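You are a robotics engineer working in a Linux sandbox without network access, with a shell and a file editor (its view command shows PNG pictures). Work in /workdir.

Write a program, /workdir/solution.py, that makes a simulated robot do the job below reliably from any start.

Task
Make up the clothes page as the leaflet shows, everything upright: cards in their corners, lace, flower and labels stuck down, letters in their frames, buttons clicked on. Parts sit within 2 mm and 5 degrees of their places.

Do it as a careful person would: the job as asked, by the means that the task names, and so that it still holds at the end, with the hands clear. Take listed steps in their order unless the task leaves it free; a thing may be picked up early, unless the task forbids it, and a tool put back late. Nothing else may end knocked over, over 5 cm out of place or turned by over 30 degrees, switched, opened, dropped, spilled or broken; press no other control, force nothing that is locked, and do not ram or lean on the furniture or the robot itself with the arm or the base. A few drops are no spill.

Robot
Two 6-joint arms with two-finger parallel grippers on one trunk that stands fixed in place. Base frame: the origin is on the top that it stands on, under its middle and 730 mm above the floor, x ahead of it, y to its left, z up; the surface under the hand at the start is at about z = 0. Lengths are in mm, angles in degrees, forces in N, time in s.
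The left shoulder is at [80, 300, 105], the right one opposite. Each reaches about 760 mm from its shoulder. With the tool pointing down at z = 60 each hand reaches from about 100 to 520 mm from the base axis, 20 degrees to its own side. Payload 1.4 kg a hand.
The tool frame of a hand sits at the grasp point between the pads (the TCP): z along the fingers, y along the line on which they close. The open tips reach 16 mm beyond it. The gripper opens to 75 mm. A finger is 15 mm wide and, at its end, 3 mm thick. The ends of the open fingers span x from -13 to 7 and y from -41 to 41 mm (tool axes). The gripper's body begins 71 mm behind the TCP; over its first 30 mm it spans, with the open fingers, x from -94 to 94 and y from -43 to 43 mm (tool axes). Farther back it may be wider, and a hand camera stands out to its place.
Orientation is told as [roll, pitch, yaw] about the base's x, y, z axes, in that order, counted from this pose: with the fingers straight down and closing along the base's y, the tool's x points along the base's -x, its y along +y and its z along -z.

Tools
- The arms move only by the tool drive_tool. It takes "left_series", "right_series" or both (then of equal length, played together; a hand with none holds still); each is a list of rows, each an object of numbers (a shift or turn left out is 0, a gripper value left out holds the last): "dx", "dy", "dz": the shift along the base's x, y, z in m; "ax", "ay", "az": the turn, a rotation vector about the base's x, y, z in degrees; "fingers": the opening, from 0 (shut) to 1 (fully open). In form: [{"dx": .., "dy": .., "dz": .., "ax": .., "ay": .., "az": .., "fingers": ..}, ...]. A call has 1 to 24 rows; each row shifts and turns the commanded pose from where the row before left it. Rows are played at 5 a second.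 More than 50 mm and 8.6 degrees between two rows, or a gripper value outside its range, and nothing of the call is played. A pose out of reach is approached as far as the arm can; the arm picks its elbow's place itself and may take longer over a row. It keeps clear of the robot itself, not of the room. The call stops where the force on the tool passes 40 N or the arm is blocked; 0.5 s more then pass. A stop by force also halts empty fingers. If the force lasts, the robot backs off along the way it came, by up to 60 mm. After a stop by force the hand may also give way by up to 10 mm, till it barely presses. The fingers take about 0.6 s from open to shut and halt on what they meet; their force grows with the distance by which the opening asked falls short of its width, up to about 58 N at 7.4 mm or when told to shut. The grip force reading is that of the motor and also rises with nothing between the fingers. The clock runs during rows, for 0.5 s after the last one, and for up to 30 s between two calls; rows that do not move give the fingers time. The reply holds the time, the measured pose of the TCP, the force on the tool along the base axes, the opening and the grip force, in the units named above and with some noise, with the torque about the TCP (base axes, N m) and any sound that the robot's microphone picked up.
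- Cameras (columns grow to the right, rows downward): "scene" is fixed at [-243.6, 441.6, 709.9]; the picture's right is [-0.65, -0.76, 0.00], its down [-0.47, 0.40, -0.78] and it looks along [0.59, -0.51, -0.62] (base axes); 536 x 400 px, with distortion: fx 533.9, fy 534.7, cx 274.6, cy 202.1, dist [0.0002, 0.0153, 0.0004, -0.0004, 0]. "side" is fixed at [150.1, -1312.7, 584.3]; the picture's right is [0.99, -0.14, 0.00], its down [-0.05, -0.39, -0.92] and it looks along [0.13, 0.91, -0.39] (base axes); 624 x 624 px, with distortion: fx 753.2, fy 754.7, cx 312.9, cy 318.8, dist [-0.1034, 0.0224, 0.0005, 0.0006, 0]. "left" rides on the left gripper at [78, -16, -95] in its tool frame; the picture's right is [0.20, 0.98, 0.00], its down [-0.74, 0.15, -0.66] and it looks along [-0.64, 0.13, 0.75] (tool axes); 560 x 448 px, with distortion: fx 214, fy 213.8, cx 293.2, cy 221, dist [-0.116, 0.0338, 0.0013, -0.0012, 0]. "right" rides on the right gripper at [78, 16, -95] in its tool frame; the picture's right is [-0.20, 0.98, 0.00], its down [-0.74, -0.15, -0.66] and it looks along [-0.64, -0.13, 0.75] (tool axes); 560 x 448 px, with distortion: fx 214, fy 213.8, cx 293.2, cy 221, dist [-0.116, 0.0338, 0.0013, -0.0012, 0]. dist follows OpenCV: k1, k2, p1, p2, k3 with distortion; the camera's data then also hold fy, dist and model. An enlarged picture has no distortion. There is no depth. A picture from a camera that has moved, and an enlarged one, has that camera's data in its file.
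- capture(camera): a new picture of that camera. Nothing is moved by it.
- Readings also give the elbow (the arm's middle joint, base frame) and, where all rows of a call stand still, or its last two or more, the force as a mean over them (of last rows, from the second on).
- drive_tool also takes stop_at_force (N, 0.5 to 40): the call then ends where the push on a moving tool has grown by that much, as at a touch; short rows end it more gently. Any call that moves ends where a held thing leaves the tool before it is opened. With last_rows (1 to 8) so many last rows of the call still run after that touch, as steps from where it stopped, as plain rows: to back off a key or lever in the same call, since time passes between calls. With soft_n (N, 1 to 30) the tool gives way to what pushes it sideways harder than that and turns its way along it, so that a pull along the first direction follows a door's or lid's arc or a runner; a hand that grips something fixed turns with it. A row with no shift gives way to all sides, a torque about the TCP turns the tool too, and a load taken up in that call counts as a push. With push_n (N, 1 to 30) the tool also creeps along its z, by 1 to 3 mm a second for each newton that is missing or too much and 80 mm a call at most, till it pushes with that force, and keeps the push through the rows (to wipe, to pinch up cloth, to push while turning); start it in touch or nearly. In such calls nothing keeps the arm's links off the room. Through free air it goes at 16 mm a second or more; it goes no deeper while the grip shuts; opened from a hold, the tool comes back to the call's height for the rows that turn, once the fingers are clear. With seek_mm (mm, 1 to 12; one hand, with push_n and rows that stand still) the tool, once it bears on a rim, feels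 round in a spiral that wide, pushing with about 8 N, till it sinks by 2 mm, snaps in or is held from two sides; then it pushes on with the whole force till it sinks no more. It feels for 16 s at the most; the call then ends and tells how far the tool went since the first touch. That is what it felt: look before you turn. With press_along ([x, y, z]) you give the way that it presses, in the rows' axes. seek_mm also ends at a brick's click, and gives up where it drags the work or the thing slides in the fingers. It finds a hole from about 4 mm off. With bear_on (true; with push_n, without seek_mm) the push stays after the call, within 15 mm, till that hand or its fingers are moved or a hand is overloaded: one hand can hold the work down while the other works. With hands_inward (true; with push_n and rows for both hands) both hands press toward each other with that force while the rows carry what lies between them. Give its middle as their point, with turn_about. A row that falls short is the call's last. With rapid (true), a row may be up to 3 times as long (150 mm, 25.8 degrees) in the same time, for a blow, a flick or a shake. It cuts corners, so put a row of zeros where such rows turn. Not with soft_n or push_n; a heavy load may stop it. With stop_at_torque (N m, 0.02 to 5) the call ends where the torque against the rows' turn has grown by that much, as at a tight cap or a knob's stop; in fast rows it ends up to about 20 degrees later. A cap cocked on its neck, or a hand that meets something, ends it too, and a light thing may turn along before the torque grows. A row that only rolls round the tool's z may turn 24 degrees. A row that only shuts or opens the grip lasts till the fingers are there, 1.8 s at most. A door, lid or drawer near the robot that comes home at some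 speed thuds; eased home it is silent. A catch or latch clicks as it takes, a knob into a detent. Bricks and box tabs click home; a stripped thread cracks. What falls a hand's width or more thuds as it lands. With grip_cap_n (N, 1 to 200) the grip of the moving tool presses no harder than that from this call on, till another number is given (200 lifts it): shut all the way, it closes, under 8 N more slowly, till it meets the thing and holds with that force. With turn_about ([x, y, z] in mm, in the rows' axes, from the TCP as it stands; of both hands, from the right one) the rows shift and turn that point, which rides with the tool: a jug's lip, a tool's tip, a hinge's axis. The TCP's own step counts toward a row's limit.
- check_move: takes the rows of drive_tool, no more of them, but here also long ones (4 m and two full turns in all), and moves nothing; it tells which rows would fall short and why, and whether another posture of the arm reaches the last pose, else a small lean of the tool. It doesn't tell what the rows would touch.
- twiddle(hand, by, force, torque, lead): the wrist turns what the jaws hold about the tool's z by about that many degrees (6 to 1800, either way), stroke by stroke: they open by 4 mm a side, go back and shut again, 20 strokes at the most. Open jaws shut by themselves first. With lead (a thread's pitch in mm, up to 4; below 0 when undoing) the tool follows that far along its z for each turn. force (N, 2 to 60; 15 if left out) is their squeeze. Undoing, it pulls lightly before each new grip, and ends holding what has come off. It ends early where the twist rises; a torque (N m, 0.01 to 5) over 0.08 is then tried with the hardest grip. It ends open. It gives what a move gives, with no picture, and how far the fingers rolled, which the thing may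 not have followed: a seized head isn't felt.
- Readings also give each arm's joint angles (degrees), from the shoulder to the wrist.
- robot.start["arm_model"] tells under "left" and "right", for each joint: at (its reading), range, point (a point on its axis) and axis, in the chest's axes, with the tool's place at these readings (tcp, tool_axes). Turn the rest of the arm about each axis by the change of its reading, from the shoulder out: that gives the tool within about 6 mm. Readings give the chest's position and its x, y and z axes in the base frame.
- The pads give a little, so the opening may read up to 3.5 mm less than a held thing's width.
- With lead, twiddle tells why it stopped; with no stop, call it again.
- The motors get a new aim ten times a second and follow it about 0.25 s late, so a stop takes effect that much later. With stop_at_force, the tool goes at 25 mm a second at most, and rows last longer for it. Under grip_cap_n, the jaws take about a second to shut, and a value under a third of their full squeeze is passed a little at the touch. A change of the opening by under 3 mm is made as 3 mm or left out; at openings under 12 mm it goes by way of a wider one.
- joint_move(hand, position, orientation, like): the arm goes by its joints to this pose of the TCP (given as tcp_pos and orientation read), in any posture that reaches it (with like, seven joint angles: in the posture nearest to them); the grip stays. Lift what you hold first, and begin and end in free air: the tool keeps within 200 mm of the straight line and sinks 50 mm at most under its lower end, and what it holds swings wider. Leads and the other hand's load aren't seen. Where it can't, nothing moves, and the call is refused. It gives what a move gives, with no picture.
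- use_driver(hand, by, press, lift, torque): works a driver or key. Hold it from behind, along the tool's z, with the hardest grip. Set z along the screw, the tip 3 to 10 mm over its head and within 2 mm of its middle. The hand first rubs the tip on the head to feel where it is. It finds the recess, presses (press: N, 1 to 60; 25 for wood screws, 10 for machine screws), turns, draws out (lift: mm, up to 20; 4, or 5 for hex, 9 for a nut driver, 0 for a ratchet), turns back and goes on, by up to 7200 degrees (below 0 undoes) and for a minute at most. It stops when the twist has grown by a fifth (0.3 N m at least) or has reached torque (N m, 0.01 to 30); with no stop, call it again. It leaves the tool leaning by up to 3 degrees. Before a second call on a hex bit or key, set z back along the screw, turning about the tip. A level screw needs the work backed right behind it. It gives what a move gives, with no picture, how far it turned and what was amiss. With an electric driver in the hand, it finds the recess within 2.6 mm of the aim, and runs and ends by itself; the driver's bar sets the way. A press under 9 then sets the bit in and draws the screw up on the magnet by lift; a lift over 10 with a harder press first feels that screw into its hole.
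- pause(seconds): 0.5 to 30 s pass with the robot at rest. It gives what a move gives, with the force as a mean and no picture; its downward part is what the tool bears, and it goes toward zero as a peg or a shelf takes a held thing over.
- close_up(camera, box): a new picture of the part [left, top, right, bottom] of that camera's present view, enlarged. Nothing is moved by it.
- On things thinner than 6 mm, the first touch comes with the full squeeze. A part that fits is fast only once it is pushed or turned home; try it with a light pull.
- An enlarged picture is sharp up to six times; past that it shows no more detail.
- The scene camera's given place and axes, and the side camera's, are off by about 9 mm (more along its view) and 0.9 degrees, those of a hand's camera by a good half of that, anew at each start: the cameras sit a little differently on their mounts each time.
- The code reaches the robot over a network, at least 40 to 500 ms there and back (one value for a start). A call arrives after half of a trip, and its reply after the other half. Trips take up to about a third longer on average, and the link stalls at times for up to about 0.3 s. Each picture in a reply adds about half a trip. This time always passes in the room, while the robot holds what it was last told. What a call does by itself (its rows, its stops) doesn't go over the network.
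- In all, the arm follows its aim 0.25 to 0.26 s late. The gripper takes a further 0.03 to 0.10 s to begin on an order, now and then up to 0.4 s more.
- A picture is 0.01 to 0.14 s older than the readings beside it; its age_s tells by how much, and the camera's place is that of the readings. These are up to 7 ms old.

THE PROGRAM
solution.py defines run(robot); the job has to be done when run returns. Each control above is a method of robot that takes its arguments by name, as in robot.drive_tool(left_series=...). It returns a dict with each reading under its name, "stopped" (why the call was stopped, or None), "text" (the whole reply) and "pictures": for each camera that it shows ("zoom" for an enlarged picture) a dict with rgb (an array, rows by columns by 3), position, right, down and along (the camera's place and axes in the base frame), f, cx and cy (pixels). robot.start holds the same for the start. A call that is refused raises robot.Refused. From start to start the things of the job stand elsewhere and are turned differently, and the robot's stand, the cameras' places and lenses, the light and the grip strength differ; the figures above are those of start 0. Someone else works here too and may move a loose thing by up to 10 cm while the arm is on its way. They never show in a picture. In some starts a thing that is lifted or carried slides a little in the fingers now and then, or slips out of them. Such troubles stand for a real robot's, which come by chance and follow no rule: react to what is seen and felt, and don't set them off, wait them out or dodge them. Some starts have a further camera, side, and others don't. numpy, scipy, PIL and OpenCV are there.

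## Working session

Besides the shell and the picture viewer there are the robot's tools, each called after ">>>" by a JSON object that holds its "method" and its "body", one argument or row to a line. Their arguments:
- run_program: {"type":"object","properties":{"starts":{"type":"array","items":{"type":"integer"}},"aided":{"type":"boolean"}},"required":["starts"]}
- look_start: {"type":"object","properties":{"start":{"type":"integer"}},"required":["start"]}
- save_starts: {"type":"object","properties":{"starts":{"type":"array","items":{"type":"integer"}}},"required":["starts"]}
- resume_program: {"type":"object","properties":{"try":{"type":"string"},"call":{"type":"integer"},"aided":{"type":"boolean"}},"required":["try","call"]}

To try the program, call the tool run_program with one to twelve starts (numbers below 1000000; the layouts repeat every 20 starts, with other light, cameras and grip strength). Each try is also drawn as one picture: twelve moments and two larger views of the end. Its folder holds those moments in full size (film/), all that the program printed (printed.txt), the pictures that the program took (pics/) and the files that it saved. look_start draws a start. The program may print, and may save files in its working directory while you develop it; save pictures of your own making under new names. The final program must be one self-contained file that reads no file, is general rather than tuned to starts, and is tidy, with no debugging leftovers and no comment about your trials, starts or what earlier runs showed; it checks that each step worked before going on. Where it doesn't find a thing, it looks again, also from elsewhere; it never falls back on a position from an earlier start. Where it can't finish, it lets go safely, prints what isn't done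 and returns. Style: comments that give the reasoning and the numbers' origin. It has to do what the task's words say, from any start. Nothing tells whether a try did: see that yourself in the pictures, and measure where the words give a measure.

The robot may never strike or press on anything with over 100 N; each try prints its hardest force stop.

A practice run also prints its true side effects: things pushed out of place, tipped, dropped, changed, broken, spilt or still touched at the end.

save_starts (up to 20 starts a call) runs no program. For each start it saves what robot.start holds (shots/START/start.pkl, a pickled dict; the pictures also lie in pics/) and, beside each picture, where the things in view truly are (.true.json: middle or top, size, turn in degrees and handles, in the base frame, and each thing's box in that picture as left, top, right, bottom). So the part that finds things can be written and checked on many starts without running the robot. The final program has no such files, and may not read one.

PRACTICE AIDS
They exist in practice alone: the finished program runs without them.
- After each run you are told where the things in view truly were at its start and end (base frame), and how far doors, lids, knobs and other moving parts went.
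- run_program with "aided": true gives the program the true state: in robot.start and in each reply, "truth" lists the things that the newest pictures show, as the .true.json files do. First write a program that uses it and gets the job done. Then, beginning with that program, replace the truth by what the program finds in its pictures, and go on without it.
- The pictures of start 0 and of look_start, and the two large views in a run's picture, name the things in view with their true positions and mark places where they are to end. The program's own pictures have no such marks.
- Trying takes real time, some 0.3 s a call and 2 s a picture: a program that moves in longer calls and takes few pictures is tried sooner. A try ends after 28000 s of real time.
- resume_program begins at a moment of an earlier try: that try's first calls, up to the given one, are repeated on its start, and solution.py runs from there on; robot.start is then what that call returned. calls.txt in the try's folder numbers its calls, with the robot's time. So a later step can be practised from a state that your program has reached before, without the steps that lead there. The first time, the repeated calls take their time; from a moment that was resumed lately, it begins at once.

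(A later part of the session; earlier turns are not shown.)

```bash
cd /workdir && cat src/50_hand.py
```

```text
# ---------------------------------------------------------------------------------------------
# One arm with its gripper and camera
# ---------------------------------------------------------------------------------------------

# The motors hold like springs of 80 N m/rad (arm) and 10 N m/rad (wrist); here in N mm/degree^2.
STIFFNESS = np.array([80, 80, 80, 10, 10, 10]) * 1000 * DEGREE ** 2
# A joint sticks until its aim is this many degrees ahead of it.
FRICTION = np.array([0.3, 0.65, 0.43, 0.45, 0.45, 0.35])
LAG = np.array([0.25, -0.63, -0.14, 0.18, 0.44, 0.35])      # angles less aim after settle(), sag included
EASE = np.array([0.14, -0.63, -0.44, 0.32, 0.26, 0.23])     # this much back from there, no joint tends to slip
SHOULDER = np.eye(6)[1]
HOVER = 35
DRAG_PRESS = 6       # N; the joints' friction takes up to half of it
ROW_KEYS = ("dx", "dy", "dz", "ax", "ay", "az")
# Parts of a hand camera's picture: all that is clear of the gripper; the jaws with the page
# before them; the fingertips alone.
WIDE_BOX, JAWS_BOX, TIPS_BOX = (130, 20, 460, 284), (190, 90, 410, 266), (240, 155, 360, 251)


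class Mishap(Exception):
    """A step did not go as planned, so the hand has to get clear and look again."""


def pointing(place, yaw, tilt=0.0, lean=0.0):
    """Hand pose. At yaw 0 the jaws close along X and the camera looks on from -Y; a positive
    tilt lowers the camera's side."""
    down = np.array([[0, -1, 0], [-1, 0, 0], [0, 0, -1.0]])
    return pose(place, rot(0, 0, yaw) @ rot(0, lean, 0) @ rot(tilt, 0, 0) @ down)


def touching(hand, spot):
    """The hand pose shifted so that the lowest part of the shut fingertips is at a spot."""
    tips = apply(hand, [(x, y, 0) for x in (FINGER_FRONT, FINGER_BACK) for y in (-2, 2)])
    return moved(hand, spot - tips[tips[:, 2] < tips[:, 2].min() + 0.5].mean(axis=0))


class Hand:
    def __init__(self, robot, side, room):
        self.robot, self.side, self.room = robot, side, room
        self.outward = 1 if side == "right" else -1
        self.model = ArmModel(robot.start, side)
        self.lens = View(robot.start["pictures"][side], np.eye(4))
        self.white = np.ones(3, np.float32)
        self.read(robot.start)
        self.reset_aim()
        self.lag = LAG.copy()
        self.drift = np.eye(4)           # true pose = drift @ modelled pose, hereabouts
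        self.views = []                  # the pictures taken hereabouts
        self.load = np.zeros((0, 3))     # corners of the held part, in the hand frame
        self.clicks = 0
        self.parked = False

    def call(self, control, **arguments):
        reply = getattr(self.robot, control)(**arguments)
        self.clicks += any(sound in reply["text"] for sound in ("click", "snap"))
        return reply

    def read(self, reply):
        rough = np.array(reply[self.side + "_joint angles"])[JOINTS]
        # The pose is told more finely than the angles from which it comes.
        exact = self.model.solve(self.model.told, read_pose(reply, self.side), rough)
        self.angles = rough if exact is None else exact
        self.opening = reply[self.side + "_gripper_width"]
        self.reply = reply

    def reset_aim(self):
        """Where the motors are told to be is kept as angles, and as the pose that the rows add up to."""
        self.aim, self.command = self.angles.copy(), self.model.told(self.angles)[0]

    def frame(self):
        return self.drift @ self.model.hand(self.angles)[0]

    def foot(self):
        """Where the arm stands."""
        return apply(self.model.stand(), self.model.points[0])[:2]

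    def drive(self, path, opening=None, **options):
        """Leads the motors' aim through these angles, one row each."""
        rows = []
        for angles in path:
            step = gap(self.command, self.model.told(angles)[0])
            count = int(max(norm(step[:3]) / 49, norm(step[3:]) / 8.5)) + 1
            # Rows are played to 0.1 mm and 0.01 degrees; what is rounded off goes into the next one.
            shift, turn = np.round(step[:3] / count, 1), np.round(step[3:] / count, 2)
            rows += [dict(zip(ROW_KEYS, np.r_[shift / 1000, turn].tolist())) for _ in range(count)]
            self.command = moved(self.command, np.r_[shift, turn] * count)
        if opening is not None:
            rows[0]["fingers"] = float(np.clip(opening / FULL_OPENING, 0, 1))
        self.parked = False
        for first in range(0, len(rows), 24):
            self.read(self.call("drive_tool", **{self.side + "_series": rows[first:first + 24]}, **options))
            trouble = self.reply["stopped"] or next((key for key in self.reply if "out of reach" in key), None)
            if trouble:
                # Either ends the call, with the motors' aim set to where they are.
                self.reset_aim()
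                raise Mishap(trouble)
        self.aim = np.array(path[-1])

    def travel(self, goal, opening=None):
        """Goes to a pose in free air, by the joints, lifted at the shoulder over what is in the way."""
        self.drift, self.views = np.eye(4), []
        end = self.model.postures(goal)[0]
        step = gap(self.model.hand(self.aim)[0], goal)
        count = int(max(norm(step[:3]) / 35, np.abs(end - self.aim).max() / 7.5, norm(step[3:]) / 7.5)) + 2
        path = np.linspace(self.aim, end, 3 * count + 1)
        hands, slopes = zip(*map(self.model.hand, path))
        points = np.vstack([jaws(max(self.opening, opening or 0)), BODY, self.load])
        short = np.clip(14 - headroom(grown(self.room.heights(), 10), hands, points), 0, 80)
        lift = np.minimum(np.maximum.accumulate(short), np.maximum.accumulate(short[::-1])[::-1])
        lift = maximum_filter1d(lift, 7) / np.minimum(np.array(slopes)[:, 2, 1], -3)
        path += np.outer(lift, SHOULDER)
        # A degree less at the elbow takes the hand some 4 mm farther from the arm's own shoulder.
        path[1:, 2] -= maximum_filter1d(np.maximum(15 - self.model.shoulder_room(path[1:]), 0), 7) / 3.5
        path = list(path[::3])
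        self.drive(path[:int(lift[0] < -1)] + path + [end] * 2, opening)
        if np.abs(self.angles - end).max() > 8:
            self.reset_aim()
            raise Mishap(f"the {self.side} arm fell short of its goal")

    def settle(self, goal):
        """Goes to a nearby pose. Friction leaves each joint short by the same angle every time
        that it comes from the same side, so all of them come in slowly from a posture 25 mm up."""
        angles = self.model.solve(self.model.hand, inverse(self.drift) @ goal, self.angles)
        if angles is None or (angles < self.model.low).any() or (angles > self.model.high).any():
            raise Mishap(f"the {self.side} arm does not reach")
        slopes = self.model.hand(angles)[1]
        back = np.array([1.2, -2.5, -1.5, 0, 0, 1.5])
        back[3:5] = -np.linalg.solve(slopes[:2, 3:5], slopes[:2] @ back)
        ramp = angles - self.lag + np.outer((1, 0.7, 0.45, 0.27, 0.15, 0.06, 0, 0, 0), back)
        self.drive([*np.linspace(self.aim, ramp[0], int(abs(ramp[0] - self.aim).max() / 3.5) + 2)[1:], ramp[0], *ramp])
        self.lag += 0.2 * np.clip(self.angles - angles, -0.7, 0.7)

    def settle_within(self, goal, across, up):
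        """The hand comes to rest about half a millimetre off, anew each time. So it settles again
        and again, asking a little less each time; gives whether it got near enough."""
        for leeway in np.linspace(1, 1.9, 10):
            self.settle(goal)
            miss = gap(self.frame(), goal)
            if norm(miss[:2]) < across * leeway and abs(miss[2]) < up * leeway:
                return True
            if miss[2] < -6:
                break      # it stands on something
        return False

    def lift(self, height):
        """Goes straight up. Each joint's aim first takes up its friction, so that all start together."""
        start = self.model.hand(self.angles)[0]
        ends = [raised(start, height * share) for share in (0, 0.1, 0.25, 0.45, 0.7, 1)]
        path = self.model.postures(ends)
        path = np.clip(path + self.angles - path[0], self.model.low + 1, self.model.high - 1)
        self.drive(path + FRICTION * np.clip((path[-1] - path[0]) * HOVER / height, -1, 1))

    def lower(self, depth):
        """Lets the hand down by the shoulder alone; the other joints stick and add no error."""
        start = self.angles - self.lag + EASE * (1 - SHOULDER)
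        goal = start - depth * SHOULDER / self.model.hand(self.angles)[1][2, 1]
        self.drive([*np.linspace(start, goal, int(depth / 8) + 2)[1:], goal, goal])

    def descent(self):
        """The step that a millimetre of lower() makes."""
        slopes = self.model.hand(self.angles)[1][:, 1]
        return slopes / -slopes[2]

    def press(self, resting, force):
        """Winds the motors' springs up from the aim `resting`, so that they push straight down."""
        goal = resting - force * self.model.hand(self.angles)[1][2] / STIFFNESS
        self.drive([*np.linspace(self.aim, goal, 4)[1:], goal, goal, goal])

    def touch(self, goal):
        """Sets the fingertips down on something. Gives the aim with which they rest on it."""
        self.settle(moved(goal, -6 * self.descent()))
        self.lower(self.frame()[2, 3] - goal[2, 3] + 4)
        return self.aim

    def dab(self, goal, force):
        """Presses on something with the fingertips. They leave it briskly, for a fading push would drag it."""
        self.travel(raised(goal, HOVER), 0)
        self.look(WIDE_BOX)
        resting = self.touch(goal)
        above = self.model.solve(self.model.hand, raised(self.model.hand(self.angles)[0], HOVER), self.angles)
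        self.press(resting, force)
        self.drive([self.aim] * 5 + [above] * 2)

    def drag(self, start, shift):
        """Draws a thing along under the fingertips, which grip it better than the table does."""
        self.travel(raised(start, HOVER), 0)
        self.look(WIDE_BOX)
        self.press(self.touch(start), DRAG_PRESS)
        path = self.model.postures([moved(inverse(self.drift) @ start, shift * share) for share in np.linspace(0, 1, 18)])
        self.drive([angles - DRAG_PRESS * self.model.hand(angles)[1][2] / STIFFNESS for angles in path])
        self.drive(np.linspace(self.aim, self.angles, 4))
        self.lift(HOVER)

    def shut(self, force):
        """The jolt of the jaws frees the stuck joints, so the motors are first told to stay where they are."""
        self.drive([self.angles - self.lag + EASE] * 5, 0, grip_cap_n=force)

    def open(self, opening, steady=False):
        self.drive([self.angles - self.lag + EASE if steady else self.aim] * 4, opening)
        self.load = self.load[:0]

    def look(self, box=None, part=None):
        """A picture, placed by the arm's model and then by the mat's grid and the page's dots."""
        if box is None:
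            picture = self.call("capture", camera=self.side)["pictures"][self.side]
        else:
            picture = self.call("close_up", camera=self.side, box=[int(edge) for edge in box])["pictures"]["zoom"]
        model = self.model
        camera, slopes = model.camera(self.angles)
        view = View(picture, self.drift @ camera)
        view.white, view.relief = self.white, self.room.heights(without=part)
        hide_gripper(view, model.fingertips, self.opening)
        if len(model.sightings) < 5 and not find_page(view):
            return view
        scatter = model.scatter(slopes)
        doubt = np.linalg.inv(self.views[-1].ties) if self.views else slopes @ model.doubt @ slopes.T + 4 * scatter
        view.ties = np.linalg.inv(doubt + scatter)
        # Once the page has been seen, it counts rather than the mat, on which it may have shifted.
        if not any(earlier.dots for earlier in self.views):
            view.bars = fit_grid(view)
        view.dots = fit_dots(view, find_dots(view, 104))
        if not self.views and (view.dots > 30 or view.bars > 24):
            model.learn(self.angles, view.camera)
        self.drift = view.camera @ inverse(model.camera(self.angles)[0])
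        self.views.append(view)
        return view

    def box(self, spot, radius):
        """The part of the picture that shows this much round a spot."""
        pixels = self.lens.project(spot + radius * np.c_[circle(8), np.zeros(8)], self.frame() @ inverse(self.model.fingertips))
        low, high = pixels.min(axis=0) - 8, pixels.max(axis=0) + 8
        half = self.lens.size / 2 * np.clip(((high - low) / self.lens.size).max(), 1 / 6, 0.7)
        middle = np.clip((low + high) / 2, half, self.lens.size - half)
        return np.r_[middle - half, middle + half]

    def vantage(self, spot, height, yaws, slant=0.35):
        """(cost, hand pose) for looking down on a spot, past the fingers, from about this height,
        slant and one of these sides; the cost is infinite if there is no such pose."""
        eye = inverse(self.model.fingertips)[:3, 3]
        hands, costs = [], []
        for yaw, turn, tilt in itertools.product(yaws, range(-45, 46, 15), range(-20, 41, 10)):
            axes, ahead = pointing(spot, yaw + turn, tilt)[:3, :3], rot(0, 0, yaw + turn)[:, 1]
            for back, extra in itertools.product((-0.1, 0.15, 0.35, 0.55, 0.8, 1.1), (0, -25, 25, 50)):
                if 2 < np.degrees(np.arctan(back)) - tilt < 24:
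                    hands.append(pose(spot + (height + extra) * (UP - back * ahead) - axes @ eye, axes))
                    costs.append(abs(turn) / 4 + abs(tilt) / 2 + 40 * abs(back - slant) + abs(extra) / 2)
        room = headroom(grown(self.room.heights(), 10), hands, np.vstack([jaws(12), jaws(FULL_OPENING), BODY]))
        costs = np.where((self.model.spare(hands) > 4) & (room > 15), costs, np.inf)
        return costs.min(), hands[costs.argmin()]

    def calibrate(self):
        """Looks at the page from all round, which shows the arm's errors, and at the fingertips."""
        out, whites = self.outward, []
        for x, y, z, yaw, tilt, lean in ((50, -40, 80, 10, 0, 0), (20, -50, 65, 0, 0, 0), (70, -20, 65, 50, 10, 8),
                                         (60, 0, 50, 95, 25, 0), (50, 20, 50, 135, 0, -8), (30, 0, 40, 90, -10, 0),
                                         (20, -20, 40, 40, 25, -10), (10, -30, 50, -40, -5, 10),
                                         (0, -10, 50, -55, 20, 0), (0, 0, 35, 0, 25, 0)):
            goal = pointing((out * x, y, z if self.model.sightings else 80), out * yaw, tilt, out * lean)
            nearer = [moved(goal, (out * 8 * k, -6 * k, 0)) for k in range(25)]
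            reached = self.model.spare(nearer) > 4
            if reached.any():
                self.travel(nearer[reached.argmax()], 12)
                view = self.look(WIDE_BOX)
                if view.dots > 30:
                    whites.append(page_white(view))
        if len(whites) < 5:
            raise Mishap(f"the {self.side} camera does not find the page")
        self.white = np.median(whites, axis=0)
        self.model.fingertips = inverse(moved(np.eye(4), self.model.errors[14:])) @ self.model.fingertips
        self.travel(pointing((-14 + out * 43, -72, 27), 0), 38)
        self.model.fingertips = measure_fingertips(self.look(TIPS_BOX), self.model.fingertips, self.opening)

    def park(self):
        if not self.parked:
            self.travel(pointing((*self.foot() + (self.outward * 150, 150), 120), -self.outward * 45, 15))
            self.parked = True
```

```bash
cd /workdir && cat /tmp/t5.py; cat dev/stray.py; cat dev/bench1.py; cat src/25_fit.py
```

```text
__name__='x'
exec(open('/workdir/dev/bench1.py').read()); __name__='__main__'
def g(run):
    o=[]; L=learnt(run); Y=tpos(run); P=kit(); room=Room(P); dress(room,L); p=P[5]; nw=0
    for e in stream(run):
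        if e['kind']!='pic' or e['tag'][0] in('ready','outfit card','floral card','style card','brands card'): continue
        t=[t for t in e['truth'] or [] if t['name']=='peach flower']
        if not t or t[0]['centre'][2]>40: continue
        t=t[0]; c=np.array([Y-t['centre'][1],t['centre'][0]-336.5,t['centre'][2]-22.]); v=getview(e); hide_gripper(v,e['tips'],e['w']); s=unit(v.camera[:3,3]-c)
        if not v.sample(c+np.c_[12*circle(6),np.zeros(6)])[1].all() or s[2]<.64: continue
        if v.distortion.any():
            nw+=1
            if nw%3: continue
            S=spot_print(v,p,c,120); o.append(('w',next((k for k,F in enumerate(S) if norm(v.on_level(v.project(F[:3,3]),c[2])[0]-c)<8),99),t['tilt']))
        else:
            soft=v.softened(.27,c); F=track(v,p,pose(c),loosely(p,0,0),np.zeros((1,3)),4)[0]
            R=sorted((align_print(soft,p,F@pose(axes=rot(0,0,y)),1.5,firmness([.5,.5,.05,.1,.1,15]),5) for y in range(0,360,15)),key=lambda r:-r[1])
            y=turn_of(R[0][0])[2]; sec=max(m for G,m in R if abs(gap(G,R[0][0])[5])>20)
            o.append(('z',run[-3:],e['n'],t['tilt'],round(np.degrees(np.arccos(s[2]))),round((y-t['yaw']+90)%360-180,1),round(R[0][1],2),round(sec,2)))
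    return o
with Pool(8) as P: R=sum(P.map(g,RUNS[:-2],1),[])
print(sorted(collections.Counter(x[1] for x in R if x[0]=='w' and x[2]<40).items()), [x[1] for x in R if x[0]=='w' and x[2]>40])
Z=np.array([x[3:] for x in R if x[0]=='z'],float)
for a,b in((0,15),(15,25),(25,35),(35,51)):
    z=Z[(Z[:,1]>=a)&(Z[:,1]<b)&(Z[:,0]<5)]
    if len(z): print(a,len(z),'yaw err',np.percentile(abs(z[:,2]),(50,80,95,100)),'match',np.percentile(z[:,3],(0,10,50)),'margin',np.percentile(z[:,3]-z[:,4],(0,10,50)))
print(Z[Z[:,0]>5][:12])
exec(open('/workdir/dev/lib.py').read())
def tpos(run):
    T=pickle.load(open(f'/workdir/runs/{run}/start.pkl','rb'))['truth']; return [t for t in T if t['name']=='style card'][0]['centre'][1]-205
def learnt(run):
    """{name: (marks, face)}"""
    last={}; cur=fl=taken=None
    for e in stream(run):
        if e['kind']=='pic': cur=e
        if e['kind']=='rec' and e['marks'] is not None and not len(e['marks']) and e['out'] is not None and e['args'][2]: last[e['part']]=(cur,e['out'])
        if e['kind']=='rec' and e['part']=='flower' and e['out'] is not None and e['args'][2] and not taken: fl=(cur,e['out'])
        if e['kind']=='track' and e['part']=='flower': taken=True
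    out={}
    if fl:
        p=kit()[5]; e,F=fl; v=getview(e); hide_gripper(v,e['tips'],e['w']); learn_face(v,p,F); out['flower']=(p.marks,p.face,F[:3,3])
    for p in kit():
        if p.name in last:
            e,F=last[p.name]; v=getview(e); hide_gripper(v,e['tips'],e['w']); p.pose=F; learn_print(v,p); out[p.name]=(p.marks,p.face,F[:3,3])
    return out
def dress(room,L):
    for p in room.parts:
        if p.name in L: p.marks,p.face,p.stand=L[p.name]; p.handled=True
exec(open('/workdir/dev/bench.py').read())
def gather(run):
    f=f'/tmp/b_{run}.pkl'
    if not os.path.exists(f):
        out=[]; cnt=collections.Counter(); room=[e for e in stream(run) if e['kind']=='room'][0]
        for e,name,t,a in cases(run):
            v=getview(e); hide_gripper(v,e['tips'],e['w']); p=[p for p in kit() if p.name==name][0]
            F=pose(t['p'],rot(0,0,t['yaw']+90)); d=norm(t['p']-v.camera[:3,3])
            if v.sample(apply(F,face_points(p,.9)))[1].mean()<.8 or unit(v.camera[:3,3]-t['p'])[2]<.64: continue
            kind='wide' if v.distortion.any() else 'take' if abs(v.focal[0]-363)<15 and v.camera[2,3]<150 else 'zoom'; cnt[a,kind]+=1
            if cnt[a,kind]<=3: out.append((e,name,t,kind))
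        pickle.dump((out,room),open(f,'wb'))
    return pickle.load(open(f,'rb'))
def each(run):
    C,R=gather(run); L=learnt(run); P=kit(); room=Room(P); room.fixed,room.clutter=np.float32(R['fixed']),np.float32(R['clutter']); dress(room,L)
    for e,name,t,kind in C:
        v=getview(e); hide_gripper(v,e['tips'],e['w']); v.n=e['n']
        for q,F in zip(P,e['poses']): q.pose=F
        p=[p for p in P if p.name==name][0]; p.pose=None; v.relief=room.heights(p); yield v,room,p,t,kind
def f(run):
    o=[]; rng=np.random.default_rng(0)
    for v,room,p,t,kind in each(run):
        if p.kind=='flower' or kind not in sys.argv[1]: continue
        t0=time.time(); m=0
        if kind=='wide':
            c=[x for q,x in candidates(v,room,t['p']+np.r_[rng.normal(0,40,2),0]) if q is p]
            ok=any(norm(v.on_level(v.project(x),t['p'][2])[0]-t['p'])<14 for x in c); err=len(c)
        else:
            find_fallen(v,room,p,t['p']+np.r_[rng.uniform(-8,8,2),0],14); F=p.pose; err=None; ok=False
            if F is not None:
                if F[2,2]>FACE_UP: m=fit_print(v,p,F)[1]
                err=np.round(np.r_[F[:3,3]-t['p'],np.degrees(np.arccos(min(1,F[2,2])))-t['tilt'],(np.degrees(np.arctan2(F[1,0],F[0,0]))-t['yaw']+90)%360-180 if t['tilt']<40 else 0],1); ok=(abs(err)<(4,4,2.5,5,3)).all()
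        o.append((run[-3:],v.n,p.name,kind,t['tilt'],bool(ok),err,round(float(m),2),time.time()-t0,v.dots+v.bars))
    return o
RUNS=[os.path.basename(d) for d in sorted(glob.glob('/workdir/runs/029_*')+glob.glob('/workdir/runs/024_*'))]+['028_start95','028_start97']
if __name__=='__main__':
    with Pool(8) as P: R=sum(P.map(f,RUNS,1),[])
    for k in sys.argv[1].split(','):
        r=[x for x in R if x[3]==k]; print(k,sum(x[5] for x in r),'/',len(r),'time',np.mean([x[8] for x in r]).round(1),'match',np.percentile([x[7] for x in r if x[5] and x[4]<40],(0,5,50)), 'cands',np.mean([x[6] for x in r]) if k=='wide' else '')
        for x in [x for x in r if not x[5]][:24]: print('  ',*x[:3],x[4],x[6],x[7],'g',x[9])


# ---------------------------------------------------------------------------------------------
# Fitting a part's shape to a picture
# ---------------------------------------------------------------------------------------------

def tint_of(colours):
    """Red and blue against green: the part of a colour that shade leaves alone."""
    return colours[..., [0, 2]] - colours[..., 1:2]


def tint_gap(colours, tint):
    """Distance from a tint, which gloss and deep shade may thin down to two thirds."""
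    tints = tint_of(colours)
    strength = np.clip(tints @ tint / max(tint @ tint, 1e-6), 0.65, 1.25)
    return norm(tints - strength[..., None] * tint, axis=-1)


def likeness(colours, tint):
    return np.exp(-0.5 * (tint_gap(colours, tint) / (0.025 + 0.08 * norm(tint))) ** 2)


def contrasts(colours):
    """Channels in which to look for edges; tint counts double, since shadows have none."""
    return np.concatenate([colours.mean(axis=-1, keepdims=True), 2 * tint_of(colours)], axis=-1)


def search_shape(view, part, frames, reach):
    """Slides each of these poses, which share a line of sight, up to `reach` across that line.
    Gives (score, slid pose) for all, best first: edges must meet edges that run the same way."""
    eye = view.camera[:3, 3]
    sight = frames[0][:3, 3] - eye
    across = unit(np.cross(view.camera[:3, 1], sight))
    screen = pose(eye, np.c_[across, np.cross(unit(sight), across), unit(sight)])
    distance, pitch = norm(sight), min(1.0, part.size.max() / 30)
    slide = int(reach / pitch)
    half = slide + int(0.7 * norm(part.size) / pitch) + 4
    colours, seen = view.sample(apply(screen, sheet([-half * pitch] * 2, [half * pitch] * 2, pitch, distance)))
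    seen = cv2.erode(np.uint8(seen), disc(1)) > 0
    down, right = np.gradient(blur(contrasts(colours), 1.0), axis=(0, 1))
    ways = np.arange(12) * np.pi / 12
    steep = np.array([norm(right * np.cos(way) + down * np.sin(way), axis=2) for way in ways], np.float32)
    steep = np.maximum(steep - 1.5 * np.roll(steep, 6, axis=0), 0)
    window = (2 * slide + 1,) * 2
    edginess = sliding_window_view(np.where(seen, steep / (steep + 0.04), 0.2), window, axis=(1, 2))
    smooth = blur(colours, 1.0)
    own = 1 - likeness(smooth, MAT_TINT) if part.is_flat else likeness(smooth, part.tint)
    own = sliding_window_view(np.float32(np.where(seen, own, 0.3)), window)

    results = []
    for frame in frames:
        # A flat part's print is too fine for this search.
        edges, roles = (part.shape if part.is_flat else part).edges(apply(inverse(frame), eye))
        points, along, out = edges.transpose(1, 0, 2)
        local = apply(inverse(screen) @ frame, [points, points + along, points - 1.3 * out, points + 1.3 * out])
        on, ahead, inside, outside = local[..., :2] / local[..., 2:] * distance / pitch + half - slide + 0.5
        way = np.int32(np.round(np.arctan2(*(ahead - on).T[::-1]) * 12 / np.pi) + 6) % 12
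        on, inside, outside = np.int32(np.clip([on, inside, outside], 0, 2 * (half - slide)))[..., ::-1]
        evidence = edginess[way, *on.T]
        if not (part.is_flat and (part.handled or len(part.marks))):
            rim = roles == OUTLINE
            evidence[rim] = (evidence[rim] + own[*inside[rim].T] - own[*outside[rim].T]) / 2
        x, y = cv2.minMaxLoc(evidence.mean(axis=0))[3]
        scale = pitch * norm(frame[:3, 3] - eye) / distance
        frame = moved(frame, screen[:3, :2] @ (x - slide, y - slide) * scale)
        shown = view.reaches(apply(frame, points))
        results.append((evidence[shown, y, x].sum() / max(shown.sum(), 0.65 * len(shown)), frame))
    return sorted(results, key=lambda result: -result[0])


def measure_edges(view, frame, edges, signed, reach):
    """How far across each of these edges the picture has one, how clear that is (0 for none),
    and whether the place can be seen at all. Signed edges must go from dark to light."""
    points, along, out = edges.transpose(1, 0, 2)
    offsets = np.arange(-reach - 0.6, reach + 0.61, 0.1)
    lines = points[:, None] + offsets[:, None] * out[:, None]
    colours, seen = view.sample(apply(frame, [lines + shift * along[:, None] for shift in (-0.3, 0, 0.3)]))
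    slopes = gaussian_filter1d(contrasts(colours.mean(axis=0)), 1.8, axis=1, order=1)
    # A blurred edge lies where the brightness itself is steepest, not its logarithm.
    light = gaussian_filter1d(np.exp(colours.mean(axis=(0, 3))), 1.8, axis=1)
    steep = norm(slopes, axis=2) * light / light.mean(axis=1, keepdims=True)
    steep *= (slopes[..., 0] > 0) | ~np.reshape(signed, (-1, 1))
    index = 6 + (steep * np.exp(-0.5 * (offsets / reach) ** 2))[:, 6:-6].argmax(axis=1)
    rows = np.arange(len(points))
    for _ in range(2):
        index += steep[rows[:, None], index[:, None] + (-1, 0, 1)].argmax(axis=1) - 1
    before, peak, after = (steep[rows, index + k] for k in (-1, 0, 1))
    found = offsets[index] + 0.05 * (before - after) / np.minimum(before - 2 * peak + after, -1e-9)
    shown = seen[1, rows, index] & view.reaches(apply(frame, points))
    good = shown & (peak >= np.maximum(before, after)) & (peak > 0.008)
    return np.where(good, found, 0), good * peak / (peak + 0.01), shown


def fit_shape(view, part, frame, stiffness, anchor=None, reaches=(1.5, 0.9, 0.6)):
    """Draws a pose that is within a millimetre or so onto the picture's edges. Gives it with
    the share of its edges that the picture has. `stiffness` ties it to `anchor`."""
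    anchor = frame if anchor is None else anchor
    for reach in reaches:
        edges, roles = part.edges(apply(inverse(frame), view.camera[:3, 3]))
        # A rounded ridge has no sharp place, and neither has the outline of petals.
        used = roles == PRINT if part.kind == "flower" else (roles != RIDGE) | (part.shape.rounding == 0)
        if not used.any():
            return frame, 0.0
        found, clarity, shown = measure_edges(view, frame, edges[used], roles[used] == PRINT, reach)
        good = clarity > 0
        if good.sum() < 8:
            return frame, 0.0
        points, along, out = edges[used][good].transpose(1, 0, 2)
        targets = apply(frame, points + found[good, None] * out)
        normals = unit(np.cross(targets - view.camera[:3, 3], along @ frame[:3, :3].T))

        def residuals(trial):
            return ((apply(trial, points) - targets) * normals).sum(axis=1) * clarity[good]
        # Neighbouring points err alike: together they are worth about a dozen.
        frame = robust_fit(residuals, anchor, stiffness * good.sum() / 12, reach / 4, rounds=8, first=frame)
    return frame, (np.abs(residuals(frame)) < 0.3 * clarity[good]).sum() / max(shown.sum(), 0.4 * len(shown))


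def learn_print(view, part):
    """Notes the clearest edges of a flat part's print; they tell it from whatever lies behind."""
    pitch, inside = 0.15, part.size[:2] / 2 - 1.2
    grid = sheet(-inside, inside, pitch, part.size[2] / 2)
    outline = fit_shape(view, part.unlettered(), part.pose, firmness([5, 5, 2, 0.5, 0.5, 8]))[0]
    colours, seen = view.sample(apply(outline, grid))
    light = blur(np.exp(colours.mean(axis=2)), 0.25 / pitch)
    slopes = np.dstack([*np.gradient(light, pitch)[::-1], np.zeros_like(light)])
    steep = norm(slopes, axis=2) * cv2.erode(np.uint8(seen), disc(0.5 / pitch), borderValue=0)
    peaks = (steep == cv2.dilate(steep, disc(np.sqrt(inside.prod()) / 20 / pitch))) & (steep > 0.15 * light)
    across = unit(slopes[peaks])
    marks = np.stack([grid[peaks], np.cross(across, UP), across], axis=1)
    part.marks = marks[np.argsort(-steep[peaks])[:200]]
    learn_face(view, part, outline)


def read_letter(view, part, frame):
    """Of the eight ways in which a tile fills this outline, the one whose letter the picture
    shows; None if it shows none."""
    points, _, across = part.marks[..., :2].transpose(1, 0, 2)
    # What a slightly wrong pose or a blurred, fatter stroke would do to the edges.
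    allowed = np.c_[across, across * points[:, :1], across * points[:, 1:], np.ones(len(points))]
    best, least = None, 0.2
    for flip, turn in itertools.product((0, 180), (0, 90, 180, 270)):
        trial = frame @ pose(axes=rot(flip, 0, 0) @ rot(0, 0, turn))
        if view.facing(trial) > 0.2:
            found, clarity, shown = measure_edges(view, trial, part.marks, True, 1.2)
            good = clarity > 0.6
            if good.mean() > 0.6:
                found -= allowed @ np.linalg.lstsq(np.vstack([allowed[good], np.diag([0, 0, 20, 20, 20, 20, 1])]),
                                                   np.r_[found[good], np.zeros(7)], rcond=None)[0]
                misfit = np.sqrt(np.mean(np.where(good, np.minimum(abs(found), 0.4), 0.4)[shown] ** 2))
                if misfit < least:
                    best, least = trial, misfit
    return best
```

```bash
cd /workdir && cat dev/guard.py dev/shim.py dev/exp29.py; cat sm; cat dev/final.py
```

```text
import threading as _th, time as _time, os as _os, sys as _sys, faulthandler as _fh
_BEAT=[_time.process_time()]; _T0=_time.time(); _LIMIT=[4200]; _ONKILL=[]
def _watch():
    while True:
        _th.Event().wait(5)
        if _time.process_time()-_BEAT[0]>90 or _time.time()-_T0>_LIMIT[0]:
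            print('WATCHDOG',round(_time.time()-_T0),flush=True)
            try:
                import traceback
                for f in _sys._current_frames().values(): print(''.join(traceback.format_stack(f)[-4:]),flush=True)
                for f in _ONKILL: f()
            finally: _os._exit(1)
_th.Thread(target=_watch,daemon=True).start()

import pickle, time, traceback
np.set_printoptions(precision=1, suppress=True, linewidth=200)
LOGF=open('log.pk','wb'); TXT=open('log.txt','w'); TAG=[('ready',)]; N=[0]; JOB=[]; _print=print
def say(*a): _print(f'{N[0]:4d}',*a,file=TXT,flush=True)
MISH=[0]; MAXCALLS=[1600]
def print(*a,**k):
    say('##',*a); MISH[0]+=1
    if MISH[0]<0 or 'Not done' in str(a) or 'made up' in str(a) or 'Error' in str(a): _print(*a,**k)
def dump(**e): pickle.dump(dict(e,n=N[0],tag=TAG[0]),LOGF); LOGF.flush()
class _Robot:
    def __init__(s,r): s.r=r; s.start=r.start; s.Refused=r.Refused; s.last=None
    def __getattr__(s,k):
        def call(**a):
            if N[0]>MAXCALLS[0]: raise RuntimeError('too many calls')
            s.last=r=getattr(s.r,k)(**a); N[0]+=1; _BEAT[0]=time.process_time()
            if k in('drive_tool','joint_move'):
                x=[l for l in r['text'].split('\n') if l and not l.startswith(('left','right','chest','t:','stops so far'))]
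                if x or r['stopped']: say('   text',x,r['stopped'])
            return r
        return call
def safe(f,*a):
    try: f and f(*a)
    except Exception: say('shim Error',traceback.format_exc()[-200:])
def wrap(cls,name,after=None,before=None):
    f=getattr(cls,name) if cls else globals()[name]
    def g(*a,**k):
        safe(before,*a); r=f(*a,**k); safe(after,r,*a)
        return r
    if cls: setattr(cls,name,g)
    else: globals()[name]=g
def P6(F): return None if F is None else np.r_[F[:3,3],turn_of(F)]
def _looked(v,s,*a,**k):
    d=dict(v.__dict__); d.pop('clear'); d.pop('relief'); d['rgb']=cv2.imencode('.jpg',v.rgb,[1,96,cv2.IMWRITE_JPEG_SAMPLING_FACTOR,cv2.IMWRITE_JPEG_SAMPLING_FACTOR_444])[1]
    s.view=v; dump(kind='pic',side=s.side,aim=s.aim.copy(),q=s.angles.copy(),view=d,w=s.opening,errors=s.model.errors.copy(),tips=s.model.fingertips.copy(),drift=s.drift,truth=s.robot.last.get('truth'),poses=[p.pose for p in s.room.parts])
wrap(Hand,'look',_looked)
wrap(Hand,'read',lambda r,s,rep: dump(kind='move',side=s.side,q=s.angles.copy(),reply={k:v for k,v in dict(rep).items() if k not in('pictures','text','arm_model')}))
wrap(Hand,'drive',lambda r,s,*a,**k: dump(kind='aim',side=s.side,q=s.angles.copy(),aim=s.aim.copy()))
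wrap(Hand,'calibrate',lambda r,s: say('cal',s.side,len(s.model.sightings),s.foot()))
wrap(Hand,'shut',lambda r,s,f: say('   shut',s.opening,s.reply[s.side+'_gripper_force']))
wrap(Hand,'lower',lambda r,s,d: say(f'   lower {d:.1f} F',s.reply.get(s.side+'_mean force'),'at',s.frame()[:3,3]))
wrap(Hand,'press',lambda r,s,q,f: say(f'   press {f} F',s.reply.get(s.side+'_mean force'),'at',s.frame()[:3,3]))
wrap(Job,'identify',lambda r,j,h,p,pt,reach: say('  id',p.name,pt,reach,'->',P6(p.pose),p.top_known,f'd{r.dots} b{r.bars}'))
wrap(None,'recognise',lambda r,v,room,p,*a: dump(kind='rec',part=p.name,args=a,out=r,marks=p.marks if p.is_flat else None))
def _tracked(r,v,p,F,*a):
    dump(kind='track',part=p.name,args=(F,*a),out=r[0],share=r[1],marks=p.marks if p.is_flat else None,top=p.top_known)
    if r[1]<.75 or norm(gap(F,r[0]))>1.5: say('    track',p.name,gap(F,r[0]),f'{r[1]:.2f} d{v.dots} b{v.bars}')
wrap(None,'track',_tracked)
wrap(Handling,'watch',lambda r,h,*a: say('   watch',gap(h.move.target,h.hand.frame()@r),'dots',h.hand.view.dots))
def _move(h):
    m=h.move; tl=lambda F:int(round(np.degrees(np.arcsin(-(F@m.grasp)[2,0])))); TAG[0]=(h.part.name,)
    say(' MOVE',h.part.name,m.hand.side,'tilt',tl(m.source),tl(m.target),'idx',*m.index,'skew',turn_of(m.skew)[::2],'slack',m.slack,m.release,'final' if m.final else m.target[:3,3])
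wrap(Handling,'carry_out',None,_move)
wrap(Hand,'drag',None,lambda h,s,d: say(' ## DRAG',TAG[0],h.side,s[:3,3],s[:3,2],d))
def _placed(r,j,p): say('PLACED' if p.done else 'FAILED',p.name,None if p.pose is None else gap(p.place,p.pose),'t',j.hands[0].reply['t'])
wrap(Job,'place',_placed,lambda j,p:TAG.__setitem__(0,(p.name,)))
wrap(Job,'look_over',lambda r,j:say('OVER',[p.name for p in j.parts if not p.done]))
def _ready(r,j): say('missing',[p.name for p in j.parts if p.pose is None]); dump(kind='room',fixed=np.float16(j.room.fixed),clutter=np.float16(j.room.clutter))
wrap(Job,'get_ready',_ready,lambda j:JOB.append(j))
_run=run
def run(robot):
    pickle.dump({k:v for k,v in dict(robot.start).items()},open('start.pkl','wb')); r=_Robot(robot)
    try:
        _run(r); j=JOB[0]; TAG[0]=('end',)
        h=j.go_look(np.zeros(3),230,(0,),0.15); v=h.look(h.box(np.zeros(3),125))
        cv2.imwrite('end.png',v.at(v.rgb,v.project(sheet((-110,-110),(110,110),.4,6)[::-1]))[...,::-1]); j.use(None)
    except Exception: say(traceback.format_exc()); _print(traceback.format_exc()[-150:])
    _print('calls',N[0],'cpu',round(time.process_time()),'wall',round(time.time()-_T0),'MB',__import__('resource').getrusage(0).ru_maxrss//1024)

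# dev: drop flat parts in mid-travel, on purpose, to exercise the recovery
import os
_S=int(os.path.basename(os.getcwd()).split('start')[1]); _R=np.random.default_rng(_S); _D=collections.Counter(); _put=Handling.put
def put(s):
    p,h=s.part,s.hand
    if _D[p.name]>=1 or _R.random()>.85: _D[p.name]=9; return _put(s)
    _D[p.name]+=1; call=h.call; w=min(75,h.opening+10)/75
    def c(control,**a):
        rows=a[h.side+'_series']; rows[int(_R.uniform(.15,.8)*(len(rows)-2))]['fingers']=w; del h.call
        return call(control,**a)
    h.call=c; h.travel(raised(s.move.target@s.move.grasp,HOVER)); h.open(0); say('## DROP',p.name)
    raise Mishap('dropped')
Handling.put=put
def make_up(s):
    for p in s.parts[:9]:
        if not p.done and (p.base is None or p.base.done): s.place(p)
    Job.make_up=lambda s:None
Job.make_up=make_up; MAXCALLS[0]=1000
#!/bin/sh
# usage: sm RUNNUMBER : mishaps per start, condensed
for d in runs/$1_*; do echo "== ${d#runs/} moves $(grep -c MOVE $d/log.txt)"; grep -E "##|FAILED|OVER \['|Error" $d/log.txt | sed 's/  */ /g; s/^ //; s/## //; s/stopped in row [0-9]* //; s/; the commanded.*//; s/ t [0-9.]*$//' | uniq -c -f1 | sed 's/^ *1 //; s/^ *\([0-9]*\) \([0-9]* \)/\2x\1 /' | cut -c1-100 | head -${2:-14}; done
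# errors of flat parts at each check (replayed); -v lists them
exec(open('/workdir/dev/lib.py').read())
K={p.name:p for p in kit()}; R=collections.defaultdict(list); np.set_printoptions(precision=1 if '-v' in sys.argv else 2)
for run in [os.path.basename(d) for a in sys.argv[1:] for d in sorted(glob.glob(f'/workdir/runs/{a}*'))]:
    seq=collections.defaultdict(dict); n=0
    for e in stream(run):
        if e['kind']=='track':
            p=K[e['part']]
            if p.tumbles or abs(e['args'][1][2,2]-loosely(p,.1,.3)[2,2])>1e-6 or norm(gap(p.place,e['out'])[:3])>4 or e['share']<.65: continue
            if e['share']>=seq[p.name].get(e['n'],(0,))[0]: seq[p.name][e['n']]=(e['share'],gap(p.place,e['out']))
    last={n:list(s.values())[-1][1][:2] for n,s in seq.items()}
    for n,s in seq.items():
        p=K[n]; b=p.base; b=b.base if b and b.base else b; L=[g[:2] for _,g in s.values()]
        if '-v' in sys.argv: print(run[-2:],n[:5],*[f'{g[0]:.1f},{g[1]:.1f}'+(f'/{g[3]:.1f}' if p.kind=='card' else '') for sh,g in s.values()],end=' | ')
        R[n if p.kind=='card' else p.kind].append(np.r_[L[max(-len(L),-3 if b else -2)],L[-1],L[-1]-(last.get(b.name,0) if b else 0)])
    if '-v' in sys.argv: print()
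for k,a in R.items():
    a=np.array(a); q=lambda x:np.percentile(norm(x,axis=1),(50,90,100))
    print(f'{k:12s}',len(a),'mean',a[:,2:4].mean(0),'laid',q(a[:,:2]),'end',q(a[:,2:4]),'rel',q(a[:,4:]),'shift',q(a[:,2:4]-a[:,:2]))
```

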